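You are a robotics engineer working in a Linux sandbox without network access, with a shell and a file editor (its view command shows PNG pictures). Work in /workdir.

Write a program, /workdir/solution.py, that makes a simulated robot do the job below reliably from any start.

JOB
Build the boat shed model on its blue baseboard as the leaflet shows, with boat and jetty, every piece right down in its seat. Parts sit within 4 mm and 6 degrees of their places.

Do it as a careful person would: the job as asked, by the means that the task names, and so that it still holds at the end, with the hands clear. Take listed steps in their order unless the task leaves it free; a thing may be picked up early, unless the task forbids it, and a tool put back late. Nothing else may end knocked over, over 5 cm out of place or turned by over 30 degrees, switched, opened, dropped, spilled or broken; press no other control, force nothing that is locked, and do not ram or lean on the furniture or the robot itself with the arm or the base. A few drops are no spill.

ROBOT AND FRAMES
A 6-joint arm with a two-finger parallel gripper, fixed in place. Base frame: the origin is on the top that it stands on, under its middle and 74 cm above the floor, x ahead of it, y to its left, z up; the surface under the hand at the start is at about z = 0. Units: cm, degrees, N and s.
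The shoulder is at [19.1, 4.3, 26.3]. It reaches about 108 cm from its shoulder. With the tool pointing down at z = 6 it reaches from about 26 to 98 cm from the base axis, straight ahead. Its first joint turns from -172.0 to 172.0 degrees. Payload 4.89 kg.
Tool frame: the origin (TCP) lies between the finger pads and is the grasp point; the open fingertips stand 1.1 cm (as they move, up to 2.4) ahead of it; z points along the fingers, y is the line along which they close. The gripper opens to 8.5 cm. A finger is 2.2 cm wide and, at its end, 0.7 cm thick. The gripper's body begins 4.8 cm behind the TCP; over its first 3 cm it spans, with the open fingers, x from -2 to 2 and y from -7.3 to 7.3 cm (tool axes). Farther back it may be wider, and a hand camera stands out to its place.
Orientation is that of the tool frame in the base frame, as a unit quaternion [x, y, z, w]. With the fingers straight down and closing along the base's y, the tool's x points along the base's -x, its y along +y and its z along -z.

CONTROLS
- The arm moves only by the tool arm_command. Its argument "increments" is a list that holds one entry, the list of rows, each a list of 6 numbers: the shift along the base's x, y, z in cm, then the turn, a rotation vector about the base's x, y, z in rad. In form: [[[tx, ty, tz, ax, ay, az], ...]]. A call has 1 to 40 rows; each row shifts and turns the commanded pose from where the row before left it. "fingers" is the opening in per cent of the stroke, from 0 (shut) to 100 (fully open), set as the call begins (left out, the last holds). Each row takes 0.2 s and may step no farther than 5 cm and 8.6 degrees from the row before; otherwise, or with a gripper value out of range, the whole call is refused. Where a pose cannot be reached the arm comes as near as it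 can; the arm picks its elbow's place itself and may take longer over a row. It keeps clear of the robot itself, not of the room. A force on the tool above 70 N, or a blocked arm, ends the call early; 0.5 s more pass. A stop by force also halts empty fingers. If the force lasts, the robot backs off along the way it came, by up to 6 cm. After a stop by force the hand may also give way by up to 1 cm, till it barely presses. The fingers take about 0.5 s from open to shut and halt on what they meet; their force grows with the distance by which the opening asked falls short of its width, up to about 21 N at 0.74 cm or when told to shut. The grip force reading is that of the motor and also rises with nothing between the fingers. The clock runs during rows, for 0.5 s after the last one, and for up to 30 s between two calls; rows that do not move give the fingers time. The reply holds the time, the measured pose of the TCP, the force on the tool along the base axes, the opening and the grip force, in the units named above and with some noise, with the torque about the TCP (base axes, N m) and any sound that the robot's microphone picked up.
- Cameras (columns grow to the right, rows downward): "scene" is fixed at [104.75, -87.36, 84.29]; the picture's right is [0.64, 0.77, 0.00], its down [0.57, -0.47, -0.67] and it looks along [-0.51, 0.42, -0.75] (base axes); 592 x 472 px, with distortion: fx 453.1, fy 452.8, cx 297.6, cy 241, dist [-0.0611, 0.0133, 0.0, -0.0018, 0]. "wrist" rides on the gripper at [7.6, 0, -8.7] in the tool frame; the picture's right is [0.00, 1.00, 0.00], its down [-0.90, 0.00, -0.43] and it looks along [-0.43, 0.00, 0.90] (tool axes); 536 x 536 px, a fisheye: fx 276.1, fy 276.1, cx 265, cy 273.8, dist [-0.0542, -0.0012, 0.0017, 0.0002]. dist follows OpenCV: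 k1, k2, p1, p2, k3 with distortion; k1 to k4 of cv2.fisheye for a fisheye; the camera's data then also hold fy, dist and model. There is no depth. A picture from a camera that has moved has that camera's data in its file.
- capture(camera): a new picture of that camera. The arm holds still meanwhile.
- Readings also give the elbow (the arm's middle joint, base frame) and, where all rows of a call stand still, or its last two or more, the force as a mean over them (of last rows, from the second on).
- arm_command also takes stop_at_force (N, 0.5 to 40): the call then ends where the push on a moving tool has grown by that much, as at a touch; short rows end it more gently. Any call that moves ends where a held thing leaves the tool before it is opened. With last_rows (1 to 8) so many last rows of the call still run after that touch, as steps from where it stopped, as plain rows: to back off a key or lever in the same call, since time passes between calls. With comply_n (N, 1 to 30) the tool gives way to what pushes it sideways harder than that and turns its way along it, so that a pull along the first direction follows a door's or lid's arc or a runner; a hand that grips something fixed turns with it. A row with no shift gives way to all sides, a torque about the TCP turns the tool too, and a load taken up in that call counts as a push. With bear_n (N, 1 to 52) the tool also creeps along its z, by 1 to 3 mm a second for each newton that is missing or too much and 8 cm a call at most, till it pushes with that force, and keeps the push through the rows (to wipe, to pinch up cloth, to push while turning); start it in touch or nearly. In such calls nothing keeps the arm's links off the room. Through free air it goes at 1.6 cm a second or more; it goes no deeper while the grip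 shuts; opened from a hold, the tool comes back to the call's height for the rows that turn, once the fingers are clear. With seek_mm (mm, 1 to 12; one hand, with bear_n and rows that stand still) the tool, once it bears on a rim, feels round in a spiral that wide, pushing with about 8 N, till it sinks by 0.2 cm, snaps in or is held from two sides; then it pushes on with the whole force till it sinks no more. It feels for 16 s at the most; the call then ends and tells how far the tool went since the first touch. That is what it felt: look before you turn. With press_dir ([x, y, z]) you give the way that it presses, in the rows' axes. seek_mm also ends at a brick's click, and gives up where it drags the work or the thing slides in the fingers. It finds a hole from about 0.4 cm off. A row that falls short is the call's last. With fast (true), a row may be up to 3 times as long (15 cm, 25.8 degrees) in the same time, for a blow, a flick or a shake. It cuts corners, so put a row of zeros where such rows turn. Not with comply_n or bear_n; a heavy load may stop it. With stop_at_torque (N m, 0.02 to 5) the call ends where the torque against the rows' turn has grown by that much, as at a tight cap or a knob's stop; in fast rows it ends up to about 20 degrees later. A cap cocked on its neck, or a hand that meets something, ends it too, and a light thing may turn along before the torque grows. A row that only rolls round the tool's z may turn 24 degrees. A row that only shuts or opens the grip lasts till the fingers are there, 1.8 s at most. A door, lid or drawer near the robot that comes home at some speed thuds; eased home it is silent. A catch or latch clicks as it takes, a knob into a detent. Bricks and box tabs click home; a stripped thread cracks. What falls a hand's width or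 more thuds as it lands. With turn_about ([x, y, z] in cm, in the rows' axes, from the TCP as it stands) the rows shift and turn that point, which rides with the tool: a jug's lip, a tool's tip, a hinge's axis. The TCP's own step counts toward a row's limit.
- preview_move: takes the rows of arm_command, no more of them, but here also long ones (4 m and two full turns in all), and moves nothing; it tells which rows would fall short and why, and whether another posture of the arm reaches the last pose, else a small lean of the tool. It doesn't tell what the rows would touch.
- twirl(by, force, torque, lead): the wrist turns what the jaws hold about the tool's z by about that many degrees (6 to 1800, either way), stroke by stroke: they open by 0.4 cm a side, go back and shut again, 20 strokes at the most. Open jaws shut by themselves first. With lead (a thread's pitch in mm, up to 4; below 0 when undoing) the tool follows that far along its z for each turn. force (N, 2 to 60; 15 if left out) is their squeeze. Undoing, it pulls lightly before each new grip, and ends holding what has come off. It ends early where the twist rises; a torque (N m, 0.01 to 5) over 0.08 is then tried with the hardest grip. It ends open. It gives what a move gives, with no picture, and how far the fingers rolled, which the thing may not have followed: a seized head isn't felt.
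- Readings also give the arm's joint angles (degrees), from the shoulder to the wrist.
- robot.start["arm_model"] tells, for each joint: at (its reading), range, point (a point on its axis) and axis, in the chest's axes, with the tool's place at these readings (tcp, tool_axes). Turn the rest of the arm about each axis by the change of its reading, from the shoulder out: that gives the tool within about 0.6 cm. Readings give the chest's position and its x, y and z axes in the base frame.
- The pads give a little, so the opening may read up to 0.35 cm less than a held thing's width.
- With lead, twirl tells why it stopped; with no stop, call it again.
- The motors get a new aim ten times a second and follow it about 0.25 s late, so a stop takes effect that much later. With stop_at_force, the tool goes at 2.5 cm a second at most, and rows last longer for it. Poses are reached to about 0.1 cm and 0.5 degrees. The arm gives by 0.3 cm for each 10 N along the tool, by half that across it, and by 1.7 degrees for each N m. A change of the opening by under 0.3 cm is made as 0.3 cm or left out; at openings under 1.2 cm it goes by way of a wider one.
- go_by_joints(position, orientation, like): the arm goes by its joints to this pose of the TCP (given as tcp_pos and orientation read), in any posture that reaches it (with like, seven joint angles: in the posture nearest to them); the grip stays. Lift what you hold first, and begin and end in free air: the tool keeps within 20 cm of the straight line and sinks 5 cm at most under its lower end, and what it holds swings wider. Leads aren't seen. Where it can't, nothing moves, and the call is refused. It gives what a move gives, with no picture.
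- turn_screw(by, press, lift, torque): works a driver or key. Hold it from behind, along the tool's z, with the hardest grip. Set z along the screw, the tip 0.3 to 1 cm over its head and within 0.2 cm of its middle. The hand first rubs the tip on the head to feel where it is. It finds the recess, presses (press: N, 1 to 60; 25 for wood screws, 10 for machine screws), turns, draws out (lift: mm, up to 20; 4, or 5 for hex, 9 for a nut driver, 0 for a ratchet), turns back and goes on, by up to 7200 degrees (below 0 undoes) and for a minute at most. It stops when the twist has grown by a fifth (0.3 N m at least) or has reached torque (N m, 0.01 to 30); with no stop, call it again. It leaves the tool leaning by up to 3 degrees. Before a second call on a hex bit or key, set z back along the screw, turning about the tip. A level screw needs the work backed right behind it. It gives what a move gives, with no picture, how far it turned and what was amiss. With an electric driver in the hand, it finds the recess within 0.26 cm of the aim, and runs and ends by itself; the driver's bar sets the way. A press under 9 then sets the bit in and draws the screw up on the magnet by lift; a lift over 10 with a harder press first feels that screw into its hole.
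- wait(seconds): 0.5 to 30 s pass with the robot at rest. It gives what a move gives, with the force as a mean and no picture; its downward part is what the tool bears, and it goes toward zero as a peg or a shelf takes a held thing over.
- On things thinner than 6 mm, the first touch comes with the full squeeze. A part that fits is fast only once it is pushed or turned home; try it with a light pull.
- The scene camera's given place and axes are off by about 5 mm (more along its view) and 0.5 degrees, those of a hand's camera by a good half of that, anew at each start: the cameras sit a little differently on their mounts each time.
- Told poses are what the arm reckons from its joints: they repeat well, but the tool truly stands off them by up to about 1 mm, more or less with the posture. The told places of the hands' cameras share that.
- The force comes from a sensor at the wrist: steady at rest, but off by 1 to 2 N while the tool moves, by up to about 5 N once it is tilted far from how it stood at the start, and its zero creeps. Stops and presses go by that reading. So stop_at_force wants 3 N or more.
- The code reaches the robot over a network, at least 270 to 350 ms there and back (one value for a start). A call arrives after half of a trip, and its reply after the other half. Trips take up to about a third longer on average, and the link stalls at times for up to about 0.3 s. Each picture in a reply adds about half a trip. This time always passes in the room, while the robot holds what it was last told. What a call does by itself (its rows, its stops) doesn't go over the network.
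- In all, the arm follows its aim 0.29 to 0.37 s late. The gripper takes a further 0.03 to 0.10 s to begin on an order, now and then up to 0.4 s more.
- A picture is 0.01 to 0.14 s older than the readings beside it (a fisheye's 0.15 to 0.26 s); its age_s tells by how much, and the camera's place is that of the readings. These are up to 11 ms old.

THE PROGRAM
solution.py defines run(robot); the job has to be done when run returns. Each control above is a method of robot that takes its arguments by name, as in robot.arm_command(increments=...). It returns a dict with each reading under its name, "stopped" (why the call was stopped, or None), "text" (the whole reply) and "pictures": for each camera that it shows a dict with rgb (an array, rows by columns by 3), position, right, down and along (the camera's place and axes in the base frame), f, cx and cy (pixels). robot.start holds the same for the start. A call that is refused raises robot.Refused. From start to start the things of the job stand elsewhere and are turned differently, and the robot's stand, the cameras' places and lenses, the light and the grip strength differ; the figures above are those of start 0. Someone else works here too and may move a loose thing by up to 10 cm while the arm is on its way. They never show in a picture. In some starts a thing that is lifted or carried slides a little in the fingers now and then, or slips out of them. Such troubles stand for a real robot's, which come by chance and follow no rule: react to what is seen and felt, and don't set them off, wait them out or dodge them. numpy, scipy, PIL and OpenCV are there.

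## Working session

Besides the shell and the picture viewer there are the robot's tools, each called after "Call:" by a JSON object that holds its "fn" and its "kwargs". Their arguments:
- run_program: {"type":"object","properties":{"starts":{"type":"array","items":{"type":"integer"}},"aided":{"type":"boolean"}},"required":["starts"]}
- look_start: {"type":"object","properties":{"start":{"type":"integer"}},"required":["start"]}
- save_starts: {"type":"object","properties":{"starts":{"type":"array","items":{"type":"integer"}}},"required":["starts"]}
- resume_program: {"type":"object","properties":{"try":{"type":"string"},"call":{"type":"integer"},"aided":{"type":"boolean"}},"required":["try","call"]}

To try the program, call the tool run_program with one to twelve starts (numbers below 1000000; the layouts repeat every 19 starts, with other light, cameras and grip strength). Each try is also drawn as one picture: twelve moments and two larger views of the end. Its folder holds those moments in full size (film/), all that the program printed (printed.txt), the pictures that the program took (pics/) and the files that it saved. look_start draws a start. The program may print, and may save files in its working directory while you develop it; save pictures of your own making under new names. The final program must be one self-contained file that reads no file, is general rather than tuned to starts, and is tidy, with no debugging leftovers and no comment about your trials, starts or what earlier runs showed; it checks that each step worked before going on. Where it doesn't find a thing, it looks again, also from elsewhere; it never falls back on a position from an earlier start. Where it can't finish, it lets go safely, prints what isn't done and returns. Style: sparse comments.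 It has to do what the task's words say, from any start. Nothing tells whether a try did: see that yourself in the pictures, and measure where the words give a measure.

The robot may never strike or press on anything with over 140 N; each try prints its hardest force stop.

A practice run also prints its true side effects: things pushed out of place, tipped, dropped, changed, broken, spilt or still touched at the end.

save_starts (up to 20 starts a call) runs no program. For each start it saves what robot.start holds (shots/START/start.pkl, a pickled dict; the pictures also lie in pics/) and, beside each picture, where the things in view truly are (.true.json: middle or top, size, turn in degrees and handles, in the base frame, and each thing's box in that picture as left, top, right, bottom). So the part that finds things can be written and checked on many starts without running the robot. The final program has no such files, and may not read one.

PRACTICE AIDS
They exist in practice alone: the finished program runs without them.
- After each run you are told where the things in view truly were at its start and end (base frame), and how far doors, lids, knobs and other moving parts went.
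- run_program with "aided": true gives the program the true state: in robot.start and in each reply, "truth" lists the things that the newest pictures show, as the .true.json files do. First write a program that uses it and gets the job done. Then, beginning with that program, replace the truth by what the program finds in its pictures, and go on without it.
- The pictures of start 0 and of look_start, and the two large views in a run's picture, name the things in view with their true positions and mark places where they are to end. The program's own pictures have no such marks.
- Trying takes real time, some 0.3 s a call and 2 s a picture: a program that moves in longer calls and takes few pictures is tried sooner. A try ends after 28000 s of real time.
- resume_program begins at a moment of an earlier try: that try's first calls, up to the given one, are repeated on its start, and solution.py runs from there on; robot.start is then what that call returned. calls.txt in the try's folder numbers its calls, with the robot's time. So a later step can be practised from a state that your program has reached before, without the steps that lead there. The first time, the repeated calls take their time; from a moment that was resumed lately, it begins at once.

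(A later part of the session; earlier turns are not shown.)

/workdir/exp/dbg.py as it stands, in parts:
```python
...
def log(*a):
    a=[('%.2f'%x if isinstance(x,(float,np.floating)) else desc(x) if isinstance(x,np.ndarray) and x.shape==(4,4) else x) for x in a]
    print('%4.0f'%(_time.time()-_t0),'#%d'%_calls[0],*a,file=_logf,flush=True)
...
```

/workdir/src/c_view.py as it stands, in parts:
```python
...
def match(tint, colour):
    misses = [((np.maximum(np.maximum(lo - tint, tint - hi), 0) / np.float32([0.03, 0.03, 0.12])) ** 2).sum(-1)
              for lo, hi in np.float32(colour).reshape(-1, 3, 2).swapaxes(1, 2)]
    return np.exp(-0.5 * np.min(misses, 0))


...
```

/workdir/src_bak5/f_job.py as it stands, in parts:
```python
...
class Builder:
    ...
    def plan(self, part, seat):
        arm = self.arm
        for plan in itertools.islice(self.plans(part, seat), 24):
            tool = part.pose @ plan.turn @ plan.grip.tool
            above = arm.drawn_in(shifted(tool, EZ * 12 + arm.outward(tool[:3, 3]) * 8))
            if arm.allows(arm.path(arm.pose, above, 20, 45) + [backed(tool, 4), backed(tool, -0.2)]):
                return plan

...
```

View /workdir/tmp/o.png

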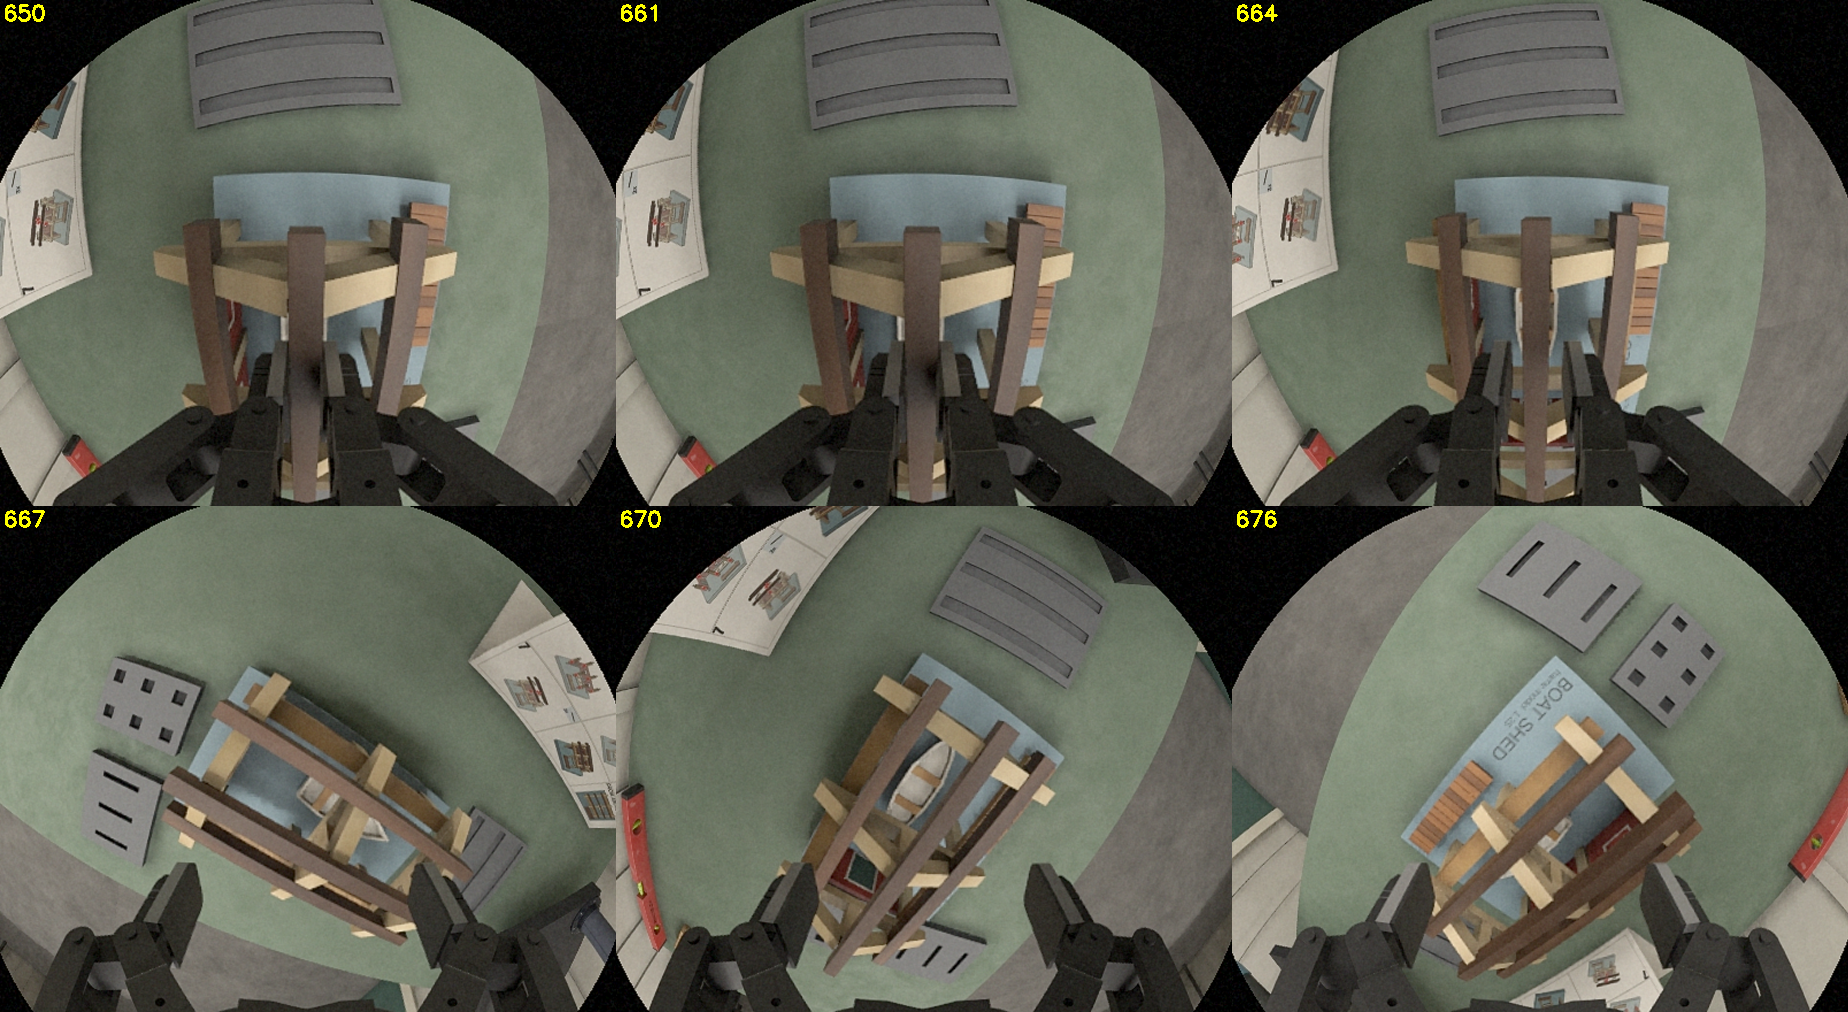

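```bash
cd /workdir; cat > t69.py <<'E'
import glob,re,numpy as np,sys
for d in sorted(glob.glob('runs/024*')+glob.glob('runs/029*')+glob.glob('runs/022*')):
    L=[l.split(None,2) for l in open(d+'/log.txt',errors='ignore') if re.match(r' *\d+ #',l)]
    step=None; holds=[]; out=[]
    for t,c,s in L:
        if s.startswith('plan'): plan=re.findall(r'-?\d+\.?\d*',s.replace('float64',''))
        if s.startswith('insert'): step=int(s.split()[1]); holds=[]; lefts=[]
        if step is None or step<16: continue
        if s.startswith('hold'):
            v=re.findall(r'-?\d+\.?\d*',s); holds.append([float(x) for x in v])
        if s.startswith('left'): lefts.append([float(x) for x in re.findall(r'-?\d+\.?\d*',s)])
        if s.startswith('NOT IN') or (s.startswith('sits') and holds):
            a,b,c2,d2=holds[-4:]
            out.append('%s %d %s x%s | z %5.2f>%5.2f p %5.2f>%5.2f | swung z %5.2f>%5.2f p %5.2f>%5.2f sc %.2f/%.2f | felt %5.2f %5.2f %s'%(d[5:],step,c,plan[0]+'/'+plan[3],a[2],c2[2],a[4],c2[4],b[2],d2[2],b[4],d2[4],c2[6],d2[6],lefts[-3][2],lefts[-3][5],'NOT IN' if s.startswith('NOT') else s.split()[-1]))
            holds=[]
        elif s.startswith('TROUBLE') and out: out[-1]+=' '+s.strip()
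    print('\n'.join(out))
E
python3 t69.py
```

```text
022_start57 16 #437 x-5.5/180 | z -0.03> 0.03 p  0.27> 0.33 | swung z  0.11> 0.09 p -3.47>-3.46 sc 0.90/0.90 | felt -0.01 -0.05 0.10
022_start57 17 #474 x-2.6/0 | z  0.09> 0.11 p -0.04>-0.04 | swung z  0.05> 0.08 p -0.44>-0.41 sc 0.86/0.87 | felt -0.05 -0.07 0.10 TROUBLE the purlin slipped out of the fingers TROUBLE the purlin is not where it was
022_start57 18 #583 x-2.6/180 | z -0.01>-0.05 p  0.02>-0.01 | swung z  0.01>-0.05 p  0.47>-0.07 sc 0.87/0.87 | felt -0.01 -0.05 0.09
022_start58 16 #469 x2.6/0 | z -0.26> 0.06 p -0.03> 0.06 | swung z -0.09> 0.10 p  1.21> 0.53 sc 0.91/0.89 | felt  0.18  0.18 0.43
022_start58 17 #512 x-2.6/0 | z  0.38>-0.06 p -0.09> 0.05 | swung z  0.08>-0.01 p -2.88> 0.51 sc 0.84/0.82 | felt  1.32  1.27 0.07 TROUBLE the purlin is not where it was
022_start58 18 #571 x2.6/180 | z -0.18> 0.04 p -0.04>-0.03 | swung z -0.22>-0.00 p -0.39>-0.37 sc 0.80/0.80 | felt  0.21  0.19 0.05
022_start62 16 #474 x-7/180 | z -0.02>-0.05 p  0.14> 0.27 | swung z -0.00>-0.01 p  0.36> 0.62 sc 0.95/0.95 | felt  0.03 -0.03 0.18
022_start62 17 #510 x-2.6/180 | z -0.13>-0.15 p  0.01> 0.14 | swung z  0.02> 0.01 p  1.26> 1.99 sc 0.94/0.94 | felt  1.47  1.38 NOT IN
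022_start62 17 #516 x-2.6/180 | z -0.13>-0.23 p  0.05> 0.06 | swung z  0.06>-0.04 p  1.86> 1.88 sc 0.81/0.88 | felt  0.06  0.21 NOT IN
022_start62 17 #525 x-2.6/180 | z -0.15>-0.25 p -0.02> 0.02 | swung z  0.03>-0.06 p  1.43> 1.78 sc 0.84/0.92 | felt  0.13  0.25 NOT IN
022_start62 17 #531 x-2.6/180 | z -0.11>-0.16 p  0.06> 0.06 | swung z  0.03> 0.00 p  1.51> 1.67 sc 0.89/0.95 | felt  0.07  0.18 NOT IN
022_start62 17 #536 x-2.6/180 | z -0.10>-0.10 p  0.04> 0.05 | swung z  0.05> 0.08 p  1.41> 2.04 sc 0.81/0.89 | felt  1.57  1.64 NOT IN
022_start62 17 #542 x-2.6/180 | z -0.11>-0.19 p  0.06> 0.05 | swung z  0.06>-0.01 p  1.89> 1.73 sc 0.84/0.90 | felt  0.11  0.22 NOT IN
022_start62 17 #550 x-2.6/180 | z -0.14>-0.14 p  0.06> 0.07 | swung z  0.03>-0.03 p  1.77> 1.29 sc 0.94/0.93 | felt  0.08  0.19 0.04
022_start62 18 #589 x-7/180 | z -0.10>-0.09 p  0.25> 0.33 | swung z -0.07>-0.03 p  0.56> 0.78 sc 0.92/0.93 | felt  0.05 -0.01 0.07
022_start63 16 #491 x2.6/0 | z  0.11> 0.13 p  0.05>-0.02 | swung z  0.14> 0.12 p  0.51>-0.22 sc 0.99/0.98 | felt  0.01 -0.09 0.11
022_start63 17 #527 x-2.6/180 | z -0.13>-0.09 p  0.04> 0.04 | swung z -0.09>-0.06 p  0.54> 0.45 sc 0.84/0.84 | felt  0.07  0.01 0.09
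022_start63 18 #567 x-4/180 | z -0.01>-0.04 p  0.06> 0.02 | swung z  0.02> 0.02 p  1.25> 0.80 sc 0.90/0.90 | felt -0.01 -0.01 0.08

022_start65 16 #452 x-2.6/180 | z  0.06> 0.16 p  0.03> 0.01 | swung z  0.08> 0.17 p  0.55> 0.02 sc 0.93/0.95 | felt -0.06 -0.08 0.12
022_start65 17 #506 x2.6/0 | z -0.03>-0.07 p  0.05> 0.10 | swung z  0.02> 0.03 p  0.81> 1.41 sc 0.91/0.93 | felt  0.08  0.03 0.15
022_start65 18 #544 x-2.6/0 | z -0.10> 0.07 p -0.03>-0.03 | swung z -0.06> 0.04 p -1.07>-0.50 sc 0.69/0.68 | felt  0.14  0.14 0.13
022_start69 16 #462 x-2.6/180 | z -0.03> 0.28 p  0.00>-0.04 | swung z -0.02> 0.24 p  0.20>-0.73 sc 0.95/0.95 | felt -0.02 -0.02 0.40
022_start69 17 #499 x-7/180 | z -0.15>-0.10 p  0.17> 0.19 | swung z -0.13>-0.07 p  0.43> 0.48 sc 0.96/0.96 | felt  0.08  0.00 0.06
022_start69 18 #540 x-7/180 | z -0.17>-0.13 p  0.20> 0.25 | swung z -0.14>-0.08 p  0.49> 0.67 sc 0.93/0.93 | felt  0.13  0.05 0.09
022_start70 16 #490 x-2.6/180 | z -0.16> 0.07 p  0.05> 0.07 | swung z -0.01> 0.08 p  1.55> 0.88 sc 0.91/0.90 | felt  0.14  0.08 0.12
022_start70 17 #532 x-4/0 | z -0.06>-0.06 p -0.06> 0.03 | swung z -0.10>-0.04 p -0.70> 0.36 sc 0.92/0.94 | felt  0.48  0.46 NOT IN
022_start70 17 #538 x-4/0 | z -0.09> 0.01 p -0.03>-0.06 | swung z -0.11>-0.05 p -0.37>-0.84 sc 0.93/0.90 | felt  0.51  0.50 NOT IN
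022_start70 17 #548 x-4/0 | z -0.05>-0.04 p -0.08>-0.02 | swung z -0.12>-0.06 p -1.25>-0.29 sc 0.90/0.91 | felt  1.43  1.42 0.02
022_start70 18 #586 x2.6/0 | z -0.10>-0.08 p  0.07> 0.01 | swung z -0.02>-0.07 p  0.95> 0.17 sc 0.88/0.88 | felt  0.10  0.10 0.07
022_start71 16 #528 x2.6/0 | z -0.11> 0.02 p  0.08> 0.05 | swung z -0.01> 0.07 p  1.43> 0.66 sc 0.96/0.96 | felt  0.08  0.06 0.14
022_start71 17 #571 x-2.6/180 | z -0.08>-0.07 p  0.02> 0.18 | swung z -0.07> 0.05 p  0.05> 1.69 sc 0.63/0.75 | felt  1.42  1.45 0.08
022_start71 18 #611 x-2.6/180 | z -0.22>-0.24 p  0.08> 0.07 | swung z -0.10>-0.13 p  1.88> 1.23 sc 0.85/0.85 | felt  0.21  0.19 0.11
022_start73 16 #509 x-5.5/180 | z  0.30>-0.05 p  0.02>-0.09 | swung z  0.30>-0.04 p  0.04>-0.20 sc 0.96/0.95 | felt -0.32 -0.12 0.19
022_start73 17 #547 x-2.6/180 | z -0.02>-0.01 p  0.03> 0.14 | swung z  0.02> 0.07 p  0.41> 1.01 sc 0.94/0.93 | felt  1.41  1.41 0.10
022_start73 18 #586 x-2.6/180 | z -0.04>-0.03 p  0.28> 0.25 | swung z -0.08>-0.06 p  0.46> 0.36 sc 0.92/0.92 | felt  0.07  0.04 0.07

022_start75 16 #468 x-2.6/180 | z -0.28>-0.05 p -0.00> 0.10 | swung z -0.02> 0.02 p  2.08> 1.31 sc 0.92/0.90 | felt  0.24  0.31 NOT IN
022_start75 16 #480 x-2.6/180 | z -0.21> 0.00 p  0.02> 0.10 | swung z -0.05> 0.02 p  1.29> 1.75 sc 0.90/0.88 | felt  0.14  0.22 0.13 TROUBLE the purlin is not where it was
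022_start75 17 #544 x-2.6/180 | z -0.01>-0.03 p  0.06> 0.06 | swung z  0.03> 0.00 p  0.66> 0.90 sc 0.88/0.92 | felt  1.35  1.40 0.07
022_start75 18 #578 x-2.6/180 | z -0.23>-0.25 p  0.07> 0.10 | swung z -0.03>-0.16 p  2.01> 1.23 sc 0.79/0.80 | felt  0.20  0.27 NOT IN
022_start75 18 #584 x-2.6/180 | z -0.14>-0.23 p  0.04> 0.05 | swung z -0.06>-0.16 p  1.71> 0.68 sc 0.84/0.80 | felt  0.10  0.19 NOT IN
022_start75 18 #591 x-2.6/180 | z -0.14> 0.07 p  0.03>-0.11 | swung z -0.06>-0.04 p  1.53>-1.54 sc 0.82/0.81 | felt  0.91  0.87 NOT IN
022_start75 18 #597 x-2.6/180 | z  0.10>-0.04 p -0.06>-0.00 | swung z  0.03>-0.04 p -0.88>-0.02 sc 0.76/0.76 | felt  0.90  0.71 NOT IN
022_start75 18 #607 x-2.6/180 | z -0.05>-0.09 p  0.03>-0.02 | swung z -0.01>-0.11 p  0.36>-0.24 sc 0.73/0.74 | felt  0.15  0.00 0.12

024_start79 16 #486 x-2.6/180 | z -0.08> 0.05 p  0.08>-0.02 | swung z -0.01> 0.04 p  0.96>-0.27 sc 0.93/0.94 | felt  0.04 -0.05 0.16
024_start79 17 #522 x-2.6/180 | z -0.04> 0.03 p  0.12> 0.04 | swung z  0.07> 0.07 p  1.60> 0.59 sc 0.95/0.95 | felt  1.52  1.43 0.14
024_start79 18 #561 x-5.5/0 | z -0.09>-0.07 p  0.08> 0.09 | swung z -0.10>-0.09 p  0.19> 0.34 sc 0.88/0.87 | felt  0.98  1.01 NOT IN
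024_start79 18 #569 x-5.5/0 | z -0.08>-0.08 p  0.08> 0.01 | swung z -0.10>-0.08 p  0.24> 0.02 sc 0.89/0.88 | felt  0.08  0.12 0.08
024_start80 16 #475 x-2.6/180 | z  0.07> 0.23 p  0.02>-0.03 | swung z  0.08> 0.20 p  0.45>-0.56 sc 0.93/0.95 | felt -0.07 -0.06 0.13
024_start80 17 #510 x-2.6/180 | z  0.10> 0.15 p -0.00> 0.02 | swung z  0.10> 0.17 p -0.01> 0.41 sc 0.90/0.90 | felt  1.34  1.39 NOT IN
024_start80 17 #521 x-2.6/180 | z  0.06>-0.07 p  0.02> 0.04 | swung z  0.15> 0.02 p  1.08> 0.99 sc 0.93/0.94 | felt -0.06 -0.04 0.12
024_start80 18 #559 x-2.6/0 | z  0.08> 0.03 p -0.04>-0.01 | swung z -0.07> 0.01 p -0.66>-0.09 sc 0.74/0.74 | felt -0.07 -0.08 0.17
024_start81 16 #565 x-5.5/180 | z -0.05> 0.18 p  0.42> 0.34 | swung z -0.03> 0.20 p  0.94> 0.76 sc 0.95/0.96 | felt  0.08  0.03 0.15
024_start81 17 #601 x-2.6/180 | z -0.09>-0.16 p  0.12> 0.12 | swung z  0.01> 0.01 p  1.31> 1.92 sc 0.90/0.90 | felt  0.06  0.12 0.07
024_start81 18 #638 x-2.6/180 | z -0.14>-0.13 p  0.16> 0.11 | swung z -0.07>-0.06 p  1.07> 1.21 sc 0.61/0.60 | felt  0.56  0.38 NOT IN
024_start81 18 #649 x-2.6/180 | z -0.10> 0.06 p  0.18> 0.08 | swung z -0.05> 0.09 p  1.11> 0.75 sc 0.62/0.70 | felt  0.15  0.33 0.31
024_start83 16 #557 x-4/180 | z -0.09> 0.17 p  0.12> 0.06 | swung z -0.01> 0.18 p  1.91> 1.00 sc 0.95/0.94 | felt  0.14  0.13 0.18
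024_start83 17 #593 x2.6/0 | z -0.06>-0.05 p  0.05> 0.10 | swung z  0.02> 0.10 p  0.99> 1.78 sc 0.88/0.93 | felt  0.08  0.09 0.03
024_start83 18 #631 x-2.6/180 | z -0.05>-0.35 p  0.04> 0.09 | swung z -0.70>-0.35 p  3.55> 1.23 sc 0.52/0.53 | felt  0.72  0.85 NOT IN
024_start83 18 #638 x-2.6/180 | z -0.35>-0.39 p -0.02> 0.14 | swung z  0.40>-0.56 p -1.36> 2.96 sc 0.75/0.58 | felt  0.34  0.33 NOT IN
024_start83 18 #644 x-2.6/180 | z  0.35> 0.04 p -0.04>-0.07 | swung z  0.33> 0.04 p -0.73>-1.01 sc 0.82/0.82 | felt  0.35  0.37 NOT IN
024_start83 18 #657 x-2.6/180 | z  0.13>-0.04 p -0.03> 0.12 | swung z  0.12> 0.03 p -0.31> 1.16 sc 0.83/0.81 | felt -0.09 -0.14 0.16
024_start85 16 #468 x-5.5/180 | z -0.08> 0.12 p  0.45> 0.30 | swung z -0.04> 0.12 p  0.99> 0.68 sc 0.96/0.93 | felt  0.08  0.01 0.38
024_start85 17 #514 x-4/180 | z -0.01>-0.06 p  0.11> 0.10 | swung z  0.04> 0.03 p  1.53> 1.57 sc 0.91/0.91 | felt  1.41  1.44 0.08
024_start85 18 #553 x-2.6/180 | z -0.11>-0.02 p  0.06> 0.09 | swung z -0.01> 0.05 p  1.16> 1.07 sc 0.90/0.88 | felt  0.14  0.16 0.11
024_start86 16 #459 x-4/180 | z -0.15> 0.09 p  0.12> 0.01 | swung z -0.09> 0.09 p  1.40> 0.19 sc 0.91/0.92 | felt  0.06  0.05 0.20
024_start86 17 #497 x-2.6/180 | z -0.11>-0.14 p  0.17> 0.16 | swung z  0.04> 0.02 p  1.84> 1.85 sc 0.97/0.97 | felt  0.12  0.11 0.06
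024_start86 18 #535 x2.6/0 | z -0.13>-0.18 p  0.07> 0.14 | swung z  0.02>-0.06 p  1.65> 1.57 sc 0.88/0.90 | felt  0.17  0.14 0.05
024_start87 16 #458 x-2.6/180 | z -0.06> 0.00 p  0.07> 0.05 | swung z -0.02> 0.04 p  0.82> 0.67 sc 0.95/0.96 | felt  0.01 -0.01 0.30
024_start87 17 #494 x-2.6/180 | z -0.00>-0.08 p  0.05> 0.05 | swung z  0.03> 0.01 p  0.57> 0.92 sc 0.81/0.81 | felt  1.32  1.29 0.07
024_start87 18 #532 x-2.6/180 | z -0.13>-0.20 p  0.02> 0.04 | swung z -0.11>-0.17 p  0.80> 0.42 sc 0.90/0.93 | felt  0.07  0.10 0.18
024_start89 16 #471 x-2.6/180 | z -0.10> 0.06 p  0.08> 0.05 | swung z  0.05> 0.01 p  1.61> 0.92 sc 0.87/0.86 | felt  0.11  0.10 0.40
024_start89 17 #513 x-4/0 | z  0.01>-0.00 p -0.06> 0.00 | swung z  0.02>-0.00 p -0.16> 0.03 sc 0.91/0.92 | felt -0.03 -0.12 0.09
024_start89 18 #551 x2.6/0 | z -0.08>-0.11 p  0.02> 0.04 | swung z -0.05>-0.09 p  0.36> 0.37 sc 0.87/0.87 | felt  0.07  0.02 0.11
024_start91 16 #470 x2.6/0 | z -0.20> 0.12 p -0.02> 0.06 | swung z -0.10> 0.14 p  0.64> 0.44 sc 0.93/0.93 | felt  0.20  0.16 0.30
024_start91 17 #510 x-2.6/180 | z -0.03>-0.05 p  0.11> 0.15 | swung z -0.02> 0.01 p  0.61> 1.03 sc 0.72/0.74 | felt  0.05  0.08 0.05
024_start91 18 #550 x-2.6/180 | z -0.18>-0.18 p  0.05> 0.05 | swung z -0.11>-0.13 p  0.76> 0.59 sc 0.95/0.94 | felt  0.18  0.17 0.07
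024_start92 16 #520 x-5.5/180 | z -0.04> 0.12 p  0.26> 0.23 | swung z  0.11> 0.13 p -3.97> 0.54 sc 0.94/0.95 | felt  0.04 -0.05 0.11
024_start92 17 #556 x-2.6/180 | z -0.10>-0.14 p  0.12> 0.17 | swung z  0.03> 0.04 p  1.64> 2.31 sc 0.93/0.94 | felt  0.10  0.03 0.10
024_start92 18 #597 x-2.6/180 | z -0.02> 0.05 p  0.05>-0.07 | swung z  0.02> 0.02 p  0.55>-0.99 sc 0.53/0.59 | felt  0.38  0.38 NOT IN
024_start92 18 #609 x-2.6/180 | z -0.02>-0.04 p -0.02> 0.05 | swung z -0.07>-0.01 p -0.53> 0.49 sc 0.66/0.65 | felt -0.00 -0.05 0.06
024_start94 16 #651 x-2.6/180 | z -0.21> 0.28 p  0.08> 0.05 | swung z  0.16> 0.33 p  3.59> 0.89 sc 0.75/0.77 | felt  0.32  0.40 NOT IN
024_start94 16 #657 x-2.6/180 | z -0.14> 0.15 p  0.05> 0.10 | swung z -0.05> 0.04 p  0.97> 2.36 sc 0.85/0.79 | felt  0.24  0.32 NOT IN
024_start94 16 #668 x-2.6/180 | z -0.08> 0.11 p  0.07> 0.13 | swung z  0.05> 0.12 p  1.39> 2.30 sc 0.85/0.75 | felt  0.19  0.28 NOT IN
024_start94 16 #674 x-2.6/180 | z -0.08>-0.01 p  0.03> 0.12 | swung z -0.02> 0.03 p  0.64> 1.69 sc 0.78/0.76 | felt  0.16  0.26 NOT IN
024_start94 16 #683 x-2.6/180 | z -0.13>-0.12 p  0.05> 0.08 | swung z -0.01> 0.14 p  1.23> 1.71 sc 0.77/0.78 | felt  1.63  1.73 NOT IN
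024_start94 16 #697 x-2.6/180 | z -0.07>-0.12 p  0.06> 0.13 | swung z  0.04>-0.05 p  1.16> 2.48 sc 0.79/0.78 | felt  0.14  0.20 0.20 TROUBLE the purlin is not where it was
024_start94 17 #794 x-2.6/180 | z -0.06>-0.04 p -0.01>-0.06 | swung z  0.02> 0.42 p  0.58> 3.05 sc 0.87/0.84 | felt  0.46  0.44 NOT IN
024_start94 17 #800 x-2.6/180 | z -0.04>-0.11 p -0.06>-0.03 | swung z  0.39> 0.39 p  2.49> 3.48 sc 0.82/0.79 | felt  0.36  0.48 NOT IN
024_start94 17 #812 x-2.6/180 | z -0.12>-0.08 p -0.03>-0.04 | swung z  0.20>-0.10 p  2.27>-0.43 sc 0.82/0.72 | felt  0.48  0.58 NOT IN
024_start94 17 #821 x-2.6/180 | z -0.08>-0.07 p -0.05>-0.04 | swung z -0.17>-0.12 p -0.94>-0.68 sc 0.82/0.82 | felt  1.83  1.97 NOT IN
024_start94 17 #827 x-2.6/180 | z -0.11>-0.09 p -0.04>-0.04 | swung z -0.15>-0.14 p -0.62>-0.65 sc 0.82/0.78 | felt  0.48  0.61 NOT IN
024_start94 17 #833 x-2.6/180 | z -0.06>-0.10 p -0.04>-0.04 | swung z -0.13> 0.33 p -0.81> 2.93 sc 0.82/0.78 | felt  0.41  0.52 NOT IN
024_start94 17 #839 x-2.6/180 | z -0.07>-0.11 p -0.03>-0.04 | swung z -0.12> 0.35 p -0.51> 3.31 sc 0.79/0.74 | felt  0.43  0.57 NOT IN
024_start94 17 #844 x-2.6/180 | z -0.10>-0.11 p -0.02>-0.02 | swung z -0.10>-0.15 p -0.15>-0.41 sc 0.84/0.84 | felt  1.87  1.99 NOT IN
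024_start94 17 #851 x-2.6/180 | z -0.08>-0.07 p -0.03>-0.06 | swung z -0.12> 0.40 p -0.48> 3.19 sc 0.84/0.80 | felt  0.46  0.58 NOT IN
024_start94 17 #857 x-2.6/180 | z -0.08>-0.12 p -0.03>-0.04 | swung z  0.15> 0.34 p  1.66> 3.24 sc 0.84/0.80 | felt  0.44  0.55 NOT IN
024_start94 17 #864 x-2.6/180 | z -0.09>-0.09 p -0.01>-0.06 | swung z -0.11> 0.26 p -0.21> 2.33 sc 0.82/0.76 | felt  0.48  0.62 NOT IN
024_start94 17 #870 x-2.6/180 | z -0.12>-0.13 p -0.04>-0.04 | swung z -0.10> 0.03 p -0.02> 1.11 sc 0.82/0.72 | felt  0.48  0.58 NOT IN TROUBLE the purlin would not go into its seat
024_start94 17 #919 x-2.6/180 | z -0.10>-0.09 p -0.03>-0.05 | swung z  0.28>-0.21 p  2.80>-1.22 sc 0.82/0.85 | felt  0.46  0.48 NOT IN
024_start94 17 #930 x-2.6/180 | z -0.10>-0.10 p -0.04>-0.04 | swung z -0.14> 0.38 p -0.60> 3.43 sc 0.82/0.78 | felt  0.51  0.54 NOT IN
024_start94 17 #938 x-2.6/180 | z -0.03>-0.07 p -0.05>-0.04 | swung z -0.10> 0.00 p -0.88> 0.55 sc 0.83/0.73 | felt  0.43  0.49 NOT IN
024_start94 17 #948 x-2.6/180 | z -0.06>-0.04 p -0.05>-0.06 | swung z -0.14> 0.47 p -1.01> 3.32 sc 0.84/0.78 | felt  0.46  0.52 NOT IN
024_start94 17 #959 x-2.6/180 | z -0.11>-0.05 p -0.04>-0.05 | swung z -0.16>-0.13 p -0.68>-0.85 sc 0.87/0.89 | felt  0.53  0.57 NOT IN
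024_start94 17 #968 x-2.6/180 | z -0.09>-0.06 p -0.05>-0.04 | swung z -0.15> 0.32 p -0.70> 2.83 sc 0.82/0.78 | felt  0.50  0.51 NOT IN
024_start94 17 #977 x-2.6/180 | z -0.05>-0.08 p -0.08>-0.05 | swung z -0.13> 0.36 p -1.23> 3.37 sc 0.89/0.86 | felt  0.45  0.48 NOT IN
024_start94 17 #987 x-2.6/180 | z -0.03>-0.12 p -0.06>-0.07 | swung z -0.11>-0.24 p -1.04>-1.36 sc 0.83/0.83 | felt  1.94  1.96 NOT IN
024_start94 17 #996 x-2.6/180 | z -0.10>-0.11 p -0.05>-0.03 | swung z -0.21> 0.49 p -1.18> 3.56 sc 0.83/0.69 | felt  0.45  0.48 NOT IN
024_start94 17 #1009 x-2.6/180 | z -0.04>-0.07 p -0.05>-0.04 | swung z -0.11> 0.42 p -0.88> 3.43 sc 0.83/0.82 | felt  0.47  0.52 NOT IN
024_start94 17 #1018 x-2.6/180 | z -0.11>-0.10 p -0.03>-0.04 | swung z -0.15>-0.17 p -0.51>-0.79 sc 0.81/0.86 | felt  0.46  0.55 NOT IN
024_start94 17 #1027 x-2.6/180 | z -0.08>-0.13 p -0.05>-0.03 | swung z -0.16>-0.16 p -1.05>-0.42 sc 0.87/0.86 | felt  0.44  0.55 NOT IN TROUBLE the purlin would not go into its seat
024_start94 17 #1071 x2.6/0 | z -0.05>-0.04 p -0.03>-0.04 | swung z -0.09>-0.09 p -0.51>-0.58 sc 0.95/0.95 | felt  0.48  0.46 NOT IN
024_start94 17 #1081 x2.6/0 | z -0.04>-0.05 p -0.01>-0.02 | swung z -0.04>-0.10 p -0.00> 0.33 sc 0.93/0.93 | felt  0.51  0.44 NOT IN
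024_start94 17 #1090 x2.6/0 | z -0.04>-0.06 p -0.03>-0.02 | swung z -0.09> 0.47 p -0.66> 4.13 sc 0.95/0.86 | felt  0.46  0.44 NOT IN
024_start94 17 #1098 x2.6/0 | z -0.03>-0.04 p -0.00>-0.03 | swung z -0.03>-0.08 p  0.01>-0.45 sc 0.94/0.93 | felt  0.45  0.44 NOT IN
024_start94 17 #1106 x2.6/0 | z -0.03>-0.04 p -0.04>-0.01 | swung z -0.07>-0.05 p -0.62>-0.10 sc 0.97/0.96 | felt  0.44  0.42 NOT IN
024_start94 17 #1114 x2.6/0 | z -0.03>-0.06 p -0.02>-0.02 | swung z -0.05> 0.52 p -0.23> 4.31 sc 0.96/0.87 | felt  0.46  0.45 NOT IN
024_start94 17 #1122 x2.6/0 | z  0.01>-0.07 p -0.02>-0.00 | swung z -0.02>-0.09 p -0.41>-0.16 sc 0.82/0.81 | felt  1.84  1.86 NOT IN
024_start94 17 #1132 x2.6/0 | z -0.08>-0.13 p -0.01>-0.01 | swung z -0.10>-0.11 p -0.20>-0.95 sc 0.87/0.85 | felt  0.39  0.50 NOT IN
024_start94 17 #1140 x2.6/0 | z -0.03>-0.05 p -0.04>-0.02 | swung z -0.07>-0.10 p -0.66>-0.53 sc 0.91/0.92 | felt  0.40  0.47 NOT IN
024_start94 17 #1150 x2.6/0 | z  0.01>-0.03 p -0.03>-0.02 | swung z -0.02> 0.20 p -0.40> 1.99 sc 0.90/0.72 | felt  0.31  0.39 NOT IN
024_start94 17 #1157 x2.6/0 | z  0.00>-0.03 p -0.02>-0.02 | swung z -0.02> 0.49 p -0.31> 4.00 sc 0.93/0.83 | felt  0.36  0.47 NOT IN
024_start94 17 #1165 x2.6/0 | z -0.10>-0.05 p -0.01>-0.03 | swung z -0.11> 0.46 p -0.12> 3.79 sc 0.94/0.84 | felt  0.46  0.52 NOT IN TROUBLE the purlin would not go into its seat
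024_start94 17 #1210 x2.6/180 | z -0.03>-0.01 p  0.00> 0.00 | swung z -0.03>-0.00 p  0.00> 0.05 sc 0.84/0.83 | felt  0.46  0.43 NOT IN
024_start94 17 #1222 x2.6/180 | z -0.03>-0.03 p  0.00> 0.01 | swung z -0.03>-0.02 p  0.02> 0.08 sc 0.84/0.84 | felt  0.46  0.44 NOT IN
024_start94 17 #1230 x2.6/180 | z -0.03>-0.09 p  0.01>-0.03 | swung z -0.02>-0.12 p  0.06>-0.32 sc 0.82/0.82 | felt  0.44  0.46 NOT IN
024_start94 17 #1243 x2.6/180 | z -0.06>-0.04 p  0.02>-0.02 | swung z -0.05>-0.06 p  0.15>-0.18 sc 0.79/0.79 | felt  1.86  1.87 NOT IN
024_start94 17 #1252 x2.6/180 | z  0.00>-0.05 p -0.01> 0.01 | swung z -0.03>-0.04 p -0.31> 0.14 sc 0.86/0.85 | felt  0.42  0.45 NOT IN
024_start94 17 #1262 x2.6/180 | z  0.00>-0.01 p -0.01> 0.04 | swung z -0.00> 0.03 p -0.06> 0.40 sc 0.84/0.85 | felt  0.42  0.45 NOT IN
024_start94 17 #1272 x2.6/180 | z -0.03>-0.08 p  0.01> 0.03 | swung z -0.03> 0.39 p  0.06> 3.80 sc 0.76/0.75 | felt  0.39  0.50 NOT IN
024_start94 17 #1279 x2.6/180 | z -0.04>-0.08 p  0.04> 0.02 | swung z  0.00>-0.05 p  0.39> 0.26 sc 0.76/0.75 | felt  1.92  1.89 NOT IN
024_start94 17 #1287 x2.6/180 | z -0.02>-0.13 p  0.02> 0.02 | swung z -0.00>-0.10 p  0.26> 0.28 sc 0.82/0.82 | felt  0.40  0.48 NOT IN
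024_start94 17 #1297 x2.6/180 | z -0.04>-0.08 p  0.04> 0.02 | swung z -0.01>-0.06 p  0.38> 0.15 sc 0.80/0.81 | felt  0.45  0.53 NOT IN
024_start94 17 #1307 x2.6/180 | z -0.05>-0.06 p  0.03> 0.05 | swung z -0.03> 0.00 p  0.25> 0.62 sc 0.87/0.86 | felt  0.43  0.51 NOT IN
024_start94 17 #1317 x2.6/180 | z -0.01>-0.05 p  0.04> 0.03 | swung z  0.03>-0.00 p  0.48> 0.41 sc 0.84/0.81 | felt  0.42  0.47 NOT IN TROUBLE the purlin would not go into its seat
024_start94 17 #1360 x-4/0 | z -0.10>-0.03 p  0.02> 0.03 | swung z  0.11> 0.21 p  1.48> 1.74 sc 0.88/0.72 | felt  1.86  1.92 NOT IN
024_start94 17 #1369 x-4/0 | z -0.05>-0.03 p  0.01> 0.00 | swung z  0.26> 0.20 p  1.99> 1.55 sc 0.88/0.73 | felt  1.85  1.85 NOT IN
024_start94 17 #1378 x-4/0 | z -0.03>-0.07 p  0.03> 0.03 | swung z -0.00>-0.04 p  0.28> 0.32 sc 0.86/0.86 | felt  1.83  1.87 NOT IN
024_start94 17 #1388 x-4/0 | z -0.05>-0.08 p  0.02> 0.01 | swung z -0.03> 0.11 p  0.18> 1.39 sc 0.92/0.73 | felt  0.44  0.45 NOT IN
024_start94 17 #1398 x-4/0 | z -0.09>-0.05 p  0.03> 0.03 | swung z  0.47> 0.14 p  3.35> 1.35 sc 0.85/0.80 | felt  1.84  1.82 NOT IN
024_start94 17 #1409 x-4/0 | z -0.03>-0.08 p  0.03> 0.01 | swung z  0.25> 0.13 p  1.97> 1.44 sc 0.89/0.73 | felt  0.39  0.40 NOT IN
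024_start94 17 #1419 x-4/0 | z -0.04>-0.05 p  0.04> 0.03 | swung z  0.28> 0.18 p  2.26> 1.69 sc 0.85/0.72 | felt  1.88  1.90 NOT IN
024_start94 17 #1429 x-4/0 | z -0.06>-0.11 p  0.01> 0.01 | swung z  0.23> 0.09 p  1.93> 1.41 sc 0.92/0.74 | felt  0.45  0.44 NOT IN
024_start94 17 #1441 x-4/0 | z -0.02>-0.06 p  0.03> 0.01 | swung z  0.17> 0.47 p  1.37> 3.65 sc 0.90/0.81 | felt  0.45  0.43 NOT IN
024_start94 17 #1450 x-4/0 | z -0.04>-0.10 p  0.02> 0.01 | swung z  0.15> 0.16 p  1.34> 1.79 sc 0.89/0.74 | felt  0.41  0.43 NOT IN
024_start94 17 #1459 x-4/0 | z -0.13>-0.07 p  0.02> 0.03 | swung z -0.13>-0.03 p  0.09> 0.39 sc 0.92/0.91 | felt  0.47  0.47 NOT IN
024_start94 17 #1468 x-4/0 | z -0.02>-0.14 p  0.04> 0.02 | swung z  0.32> 0.09 p  2.40> 1.63 sc 0.85/0.71 | felt  0.36  0.35 NOT IN TROUBLE the purlin would not go into its seat
024_start94 17 #1514 x2.6/0 | z -0.02>-0.02 p -0.01>-0.02 | swung z  0.61>-0.04 p  3.27>-0.33 sc 0.93/0.93 | felt  0.48  0.47 NOT IN
024_start94 17 #1523 x2.6/0 | z  0.00>-0.01 p -0.04>-0.02 | swung z -0.09>-0.04 p -0.92>-0.28 sc 0.96/0.95 | felt  0.47  0.42 NOT IN
024_start94 17 #1532 x2.6/0 | z  0.04>-0.03 p -0.03>-0.06 | swung z -0.02>-0.11 p -0.71>-0.84 sc 0.92/0.91 | felt  0.40  0.38 NOT IN
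024_start94 17 #1541 x2.6/0 | z -0.01>-0.09 p -0.03>-0.08 | swung z -0.06>-0.17 p -0.61>-1.12 sc 0.95/0.93 | felt  0.39  0.37 NOT IN
024_start94 17 #1551 x2.6/0 | z -0.04>-0.03 p -0.00>-0.04 | swung z -0.04>-0.07 p -0.07>-0.51 sc 0.95/0.96 | felt  0.48  0.44 NOT IN
024_start94 17 #1560 x2.6/0 | z  0.01>-0.04 p -0.01>-0.03 | swung z -0.01>-0.07 p -0.22>-0.45 sc 0.96/0.96 | felt  0.44  0.41 NOT IN
024_start94 17 #1568 x2.6/0 | z -0.01>-0.04 p -0.03>-0.01 | swung z -0.07> 0.65 p -0.67> 3.34 sc 0.83/0.71 | felt  1.90  1.88 NOT IN
024_start94 17 #1577 x2.6/0 | z -0.06>-0.03 p -0.04>-0.06 | swung z  0.29>-0.10 p -0.11>-1.00 sc 0.90/0.92 | felt  0.49  0.48 NOT IN
024_start94 17 #1586 x2.6/0 | z  0.04>-0.02 p -0.03>-0.02 | swung z -0.00>-0.04 p -0.51>-0.30 sc 0.95/0.95 | felt  0.41  0.40 NOT IN
024_start94 17 #1596 x2.6/0 | z -0.02>-0.05 p -0.02> 0.00 | swung z  0.01>-0.05 p -1.23> 0.06 sc 0.93/0.92 | felt  0.45  0.41 NOT IN
024_start94 17 #1605 x2.6/0 | z  0.01>-0.01 p -0.05>-0.05 | swung z -0.05>-0.07 p -0.80>-0.68 sc 0.95/0.95 | felt  0.44  0.42 NOT IN
024_start94 17 #1615 x2.6/0 | z  0.03>-0.03 p -0.03>-0.04 | swung z -0.02> 0.47 p -0.60> 3.04 sc 0.92/0.84 | felt  0.41  0.40 NOT IN TROUBLE the purlin would not go into its seat
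029_start100 16 #642 x-5.5/180 | z -0.05> 0.09 p  0.35> 0.32 | swung z -0.04> 0.07 p  0.80> 0.75 sc 0.94/0.95 | felt  0.05 -0.12 0.40
029_start100 17 #677 x-2.6/180 | z -0.16>-0.22 p  0.09> 0.08 | swung z -0.05>-0.06 p  1.27> 1.56 sc 0.89/0.92 | felt  0.11  0.13 0.12
029_start100 18 #713 x-7/180 | z -0.07> 0.29 p  0.26>-0.08 | swung z  0.32> 0.28 p  3.22>-0.20 sc 0.90/0.90 | felt  0.46  0.28 NOT IN
029_start100 18 #727 x-7/180 | z  0.27> 0.34 p -0.10>-0.54 | swung z  0.25> 0.21 p -0.25>-1.37 sc 0.94/0.94 | felt  0.19  0.39 NOT IN
029_start100 18 #743 x-7/180 | z -0.08>-0.08 p -0.38>-0.05 | swung z -0.12>-0.09 p -0.91>-0.09 sc 0.91/0.91 | felt  0.97  0.96 0.06
029_start101 16 #438 x-2.6/180 | z -0.15> 0.00 p  0.12> 0.15 | swung z -0.07> 0.05 p  0.97> 1.04 sc 0.95/0.99 | felt  0.10  0.12 0.16
029_start101 17 #476 x-2.6/180 | z -0.15>-0.16 p  0.16> 0.14 | swung z -0.02>-0.02 p  1.53> 1.55 sc 0.92/0.93 | felt  0.14  0.10 0.05
029_start101 18 #519 x-4/180 | z -0.08>-0.09 p  0.10> 0.05 | swung z -0.01>-0.03 p  1.37> 0.80 sc 0.87/0.89 | felt  0.02  0.03 0.14
029_start102 16 #490 x-4/180 | z -0.15> 0.09 p  0.13> 0.03 | swung z -0.06> 0.08 p  1.62> 0.56 sc 0.96/0.93 | felt  0.10  0.04 0.24 TROUBLE the purlin is not where it was
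029_start102 17 #548 x-5.5/180 | z  0.05>-0.20 p  0.49> 0.47 | swung z  0.10>-0.14 p  1.20> 1.23 sc 0.89/0.92 | felt -0.05 -0.11 0.36
029_start102 18 #588 x-2.6/180 | z  0.05> 0.02 p  0.01> 0.07 | swung z  0.05> 0.02 p  0.03> 0.14 sc 0.87/0.87 | felt  0.04 -0.05 0.59
029_start103 16 #472 x2.6/0 | z -0.09> 0.07 p  0.03> 0.02 | swung z -0.05> 0.09 p  0.75> 0.34 sc 0.98/0.95 | felt  0.04 -0.04 0.27
029_start103 17 #527 x2.6/0 | z -0.17>-0.10 p  0.02>-0.00 | swung z -0.11>-0.09 p  0.56> 0.11 sc 0.91/0.92 | felt  1.45  1.43 0.14 TROUBLE the purlin could not be reached without touching something
029_start103 18 #594 x-4/180 | z -0.00>-0.06 p  0.01> 0.03 | swung z  0.05> 0.13 p  0.87> 2.43 sc 0.68/0.79 | felt  0.06 -0.02 0.15

029_start78 16 #455 x-2.6/180 | z -0.05> 0.21 p  0.06> 0.03 | swung z  0.06> 0.23 p  1.05> 0.24 sc 0.89/0.90 | felt  0.05  0.07 0.11
029_start78 17 #498 x-7/180 | z -0.06>-0.06 p  0.27> 0.17 | swung z -0.03>-0.04 p  0.57> 0.37 sc 0.94/0.93 | felt  1.46  1.40 0.14
029_start78 18 #535 x-2.6/180 | z -0.05>-0.13 p  0.10> 0.04 | swung z  0.05>-0.07 p  1.29> 0.63 sc 0.80/0.81 | felt  0.07  0.01 0.10
029_start94 16 #475 x-2.6/180 | z -0.25> 0.13 p  0.06> 0.13 | swung z  0.25> 0.24 p  4.36> 2.25 sc 0.70/0.71 | felt  0.46  0.64 NOT IN
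029_start94 16 #489 x-2.6/180 | z  0.00> 0.01 p  0.09> 0.14 | swung z  0.16> 0.09 p  1.67> 3.20 sc 0.70/0.76 | felt  0.23  0.33 NOT IN
029_start94 16 #500 x-2.6/180 | z  0.02> 0.19 p  0.03> 0.09 | swung z  0.19> 0.25 p  1.63> 1.59 sc 0.69/0.68 | felt  0.21  0.33 NOT IN
029_start94 16 #517 x-2.6/180 | z -0.01>-0.07 p  0.07> 0.08 | swung z  0.28>-0.01 p  2.94> 2.17 sc 0.72/0.75 | felt  0.21  0.33 NOT IN
029_start94 16 #527 x-2.6/180 | z -0.01>-0.07 p  0.07> 0.10 | swung z  0.22> 0.07 p  2.20> 2.86 sc 0.72/0.77 | felt  0.60  0.54 NOT IN
029_start94 16 #536 x-2.6/180 | z -0.06> 0.07 p  0.07> 0.09 | swung z  0.25> 0.07 p  3.12> 2.40 sc 0.76/0.81 | felt  0.28  0.20 NOT IN
029_start94 16 #545 x-2.6/180 | z -0.03> 0.12 p  0.05> 0.10 | swung z  0.09> 0.23 p  1.40> 1.67 sc 0.84/0.84 | felt  1.67  1.68 NOT IN
029_start94 16 #555 x-2.6/180 | z -0.02> 0.04 p  0.02> 0.09 | swung z  0.01> 0.12 p  0.33> 1.26 sc 0.82/0.77 | felt  0.26  0.23 NOT IN
029_start94 16 #567 x-2.6/180 | z  0.06> 0.07 p  0.05> 0.11 | swung z  0.20> 0.06 p  1.36> 2.46 sc 0.76/0.81 | felt  0.19  0.14 0.37 TROUBLE the purlin is not where it was
029_start94 17 #631 x2.6/0 | z -0.03>-0.11 p  0.10> 0.16 | swung z  0.09> 0.05 p  1.57> 2.09 sc 0.94/0.95 | felt  0.09  0.09 0.16
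029_start94 18 #664 x-2.6/180 | z  0.21> 0.13 p -0.02>-0.03 | swung z  0.13> 0.11 p -0.68>-0.31 sc 0.80/0.80 | felt  0.28  0.34 NOT IN
029_start94 18 #675 x-2.6/180 | z  0.12> 0.07 p  0.01>-0.00 | swung z  0.17> 0.07 p -0.31> 0.02 sc 0.81/0.81 | felt  0.10  0.01 0.34
029_start95 16 #576 x-5.5/180 | z  0.12> 0.33 p  0.04> 0.03 | swung z  0.12> 0.33 p  0.09> 0.07 sc 0.97/0.97 | felt -0.02  0.23 0.11
029_start95 17 #614 x-2.6/0 | z -0.12>-0.20 p  0.05> 0.06 | swung z -0.08>-0.14 p  0.63> 0.65 sc 0.91/0.90 | felt  0.08  0.09 0.06
029_start95 18 #650 x-7/180 | z -0.18> 0.06 p  0.06>-0.54 | swung z -0.17> 0.06 p  0.14>-1.47 sc 0.92/0.91 | felt  0.31  0.38 NOT IN
029_start95 18 #664 x-7/180 | z  0.03> 0.15 p -0.53>-0.15 | swung z -0.08> 0.06 p -1.63>-2.20 sc 0.77/0.87 | felt  0.11  0.25 0.87 TROUBLE the purlin is not down in its seat TROUBLE the purlin is not where it was TROUBLE there is no clear way for the hand TROUBLE there is no clear way for the hand TROUBLE there is no clear way for the hand TROUBLE there is no clear way for the hand TROUBLE there is no clear way for the hand TROUBLE there is no clear way for the hand TROUBLE there is no clear way for the hand TROUBLE there is no clear way for the hand TROUBLE there is no clear way for the hand
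029_start96 16 #477 x2.6/0 | z -0.11> 0.03 p  0.11> 0.08 | swung z  0.02>-0.02 p  1.70> 2.23 sc 0.78/0.81 | felt  0.04  0.11 0.13
029_start96 17 #517 x-2.6/0 | z  0.10> 0.04 p -0.03> 0.03 | swung z  0.04> 0.07 p -0.60> 0.40 sc 0.87/0.89 | felt -0.08 -0.14 0.03
029_start96 18 #557 x-2.6/0 | z -0.15>-0.16 p -0.01> 0.05 | swung z -0.16> 0.03 p -0.11> 1.39 sc 0.77/0.76 | felt  0.24  0.19 0.06
029_start97 16 #477 x-2.6/180 | z -0.11> 0.15 p -0.01> 0.03 | swung z  0.11> 0.20 p  1.75> 0.58 sc 0.80/0.79 | felt  0.10  0.20 0.22
029_start97 17 #520 x-7/180 | z -0.16>-0.15 p  0.34> 0.37 | swung z -0.12>-0.08 p  0.79> 0.95 sc 0.92/0.92 | felt  1.42  1.40 0.03
029_start97 18 #556 x-2.6/180 | z -0.09>-0.15 p  0.04> 0.03 | swung z  0.03>-0.08 p  1.16> 0.70 sc 0.73/0.78 | felt  0.91  0.94 NOT IN
029_start97 18 #569 x-2.6/180 | z -0.05>-0.02 p  0.04>-0.03 | swung z  0.04>-0.13 p  1.01>-1.03 sc 0.78/0.73 | felt  0.01  0.03 0.06
029_start98 16 #518 x-2.6/180 | z -0.13> 0.18 p  0.12> 0.12 | swung z  0.05> 0.24 p  2.13> 1.33 sc 0.95/0.97 | felt  0.17  0.26 NOT IN
029_start98 16 #530 x-2.6/180 | z -0.02> 0.10 p  0.14> 0.15 | swung z  0.11> 0.19 p  1.78> 1.48 sc 0.94/0.95 | felt  0.06  0.20 0.13
029_start98 17 #567 x-2.6/180 | z -0.14>-0.19 p  0.09> 0.08 | swung z -0.06>-0.09 p  1.04> 1.20 sc 0.95/0.96 | felt  0.12  0.07 0.13
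029_start98 18 #603 x-5.5/0 | z -0.08>-0.06 p  0.24> 0.14 | swung z -0.12>-0.10 p  0.66> 0.51 sc 0.95/0.91 | felt  0.01  0.07 0.12
029_start99 16 #507 x-2.6/180 | z  0.06> 0.10 p  0.01> 0.03 | swung z  0.04> 0.12 p  0.62> 0.52 sc 0.87/0.87 | felt -0.18 -0.10 0.28
029_start99 17 #543 x-2.6/180 | z -0.14>-0.16 p -0.01> 0.06 | swung z -0.14>-0.04 p  0.01> 1.40 sc 0.89/0.92 | felt  1.40  1.47 0.21
029_start99 18 #581 x-5.5/0 | z -0.00>-0.02 p  0.03> 0.03 | swung z -0.07>-0.04 p  0.65> 0.16 sc 0.88/0.89 | felt -0.01 -0.00 0.05
```

```bash
cd /workdir; grep -n 'TRUSS\|PURLIN\|BEAM' -A3 src/b_parts.py | head -50; for d in runs/029*; do echo -n "$d: "; grep -a 'sits purlin' $d/log.txt | tail -3 | awk '{printf "%s(%s) ", $NF, $(NF-2)}'; echo; done
```

```text
13:BEAM = Shape([box(-11.8, 11.8, -0.9, 0.9, 0, 1.2)], loops=[ring(x, 0, 0.38, 1.2) for x in (-10, 0, 10)], step=0.25)
14-
15-
16-def wall(half, trim):
--
49:TRUSS, PURLIN, BOAT = truss(), purlin(), boat()
50-JETTY = Shape([box(-6.45, 6.45, -1.6, 1.6, 3.0, 3.8)],
51-              rods=[(x, y, 0.3, 0.1, 3.0) for x in (-5, 5) for y in (-0.9, 0.9)], step=0.2)
52-
runs/029_start100: 0.14(0.87) 0.11(0.75) 0.14(0.91) 
runs/029_start101: 0.15(0.90) 0.10(0.85) 0.14(0.84) 
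runs/029_start102: 0.12(0.87) 0.13(0.86) 0.05(0.79) 
runs/029_start103: 0.14(0.90) 0.18(0.86) 0.10(0.92) 
runs/029_start104: 
runs/029_start78: 0.13(0.87) 0.15(0.90) 0.09(0.88) 
runs/029_start94: 0.13(0.83) 0.12(0.85) 0.07(0.79) 
runs/029_start95: 1.01(0.88) 0.19(0.85) 0.10(0.74) 
runs/029_start96: 0.11(0.85) 0.13(0.79) 0.08(0.88) 
runs/029_start97: 0.10(0.79) 0.11(0.80) 0.11(0.78) 
runs/029_start98: 0.09(0.91) 0.09(0.92) 0.07(0.96) 
runs/029_start99: 0.11(0.84) 0.15(0.81) 0.07(0.89) 
```

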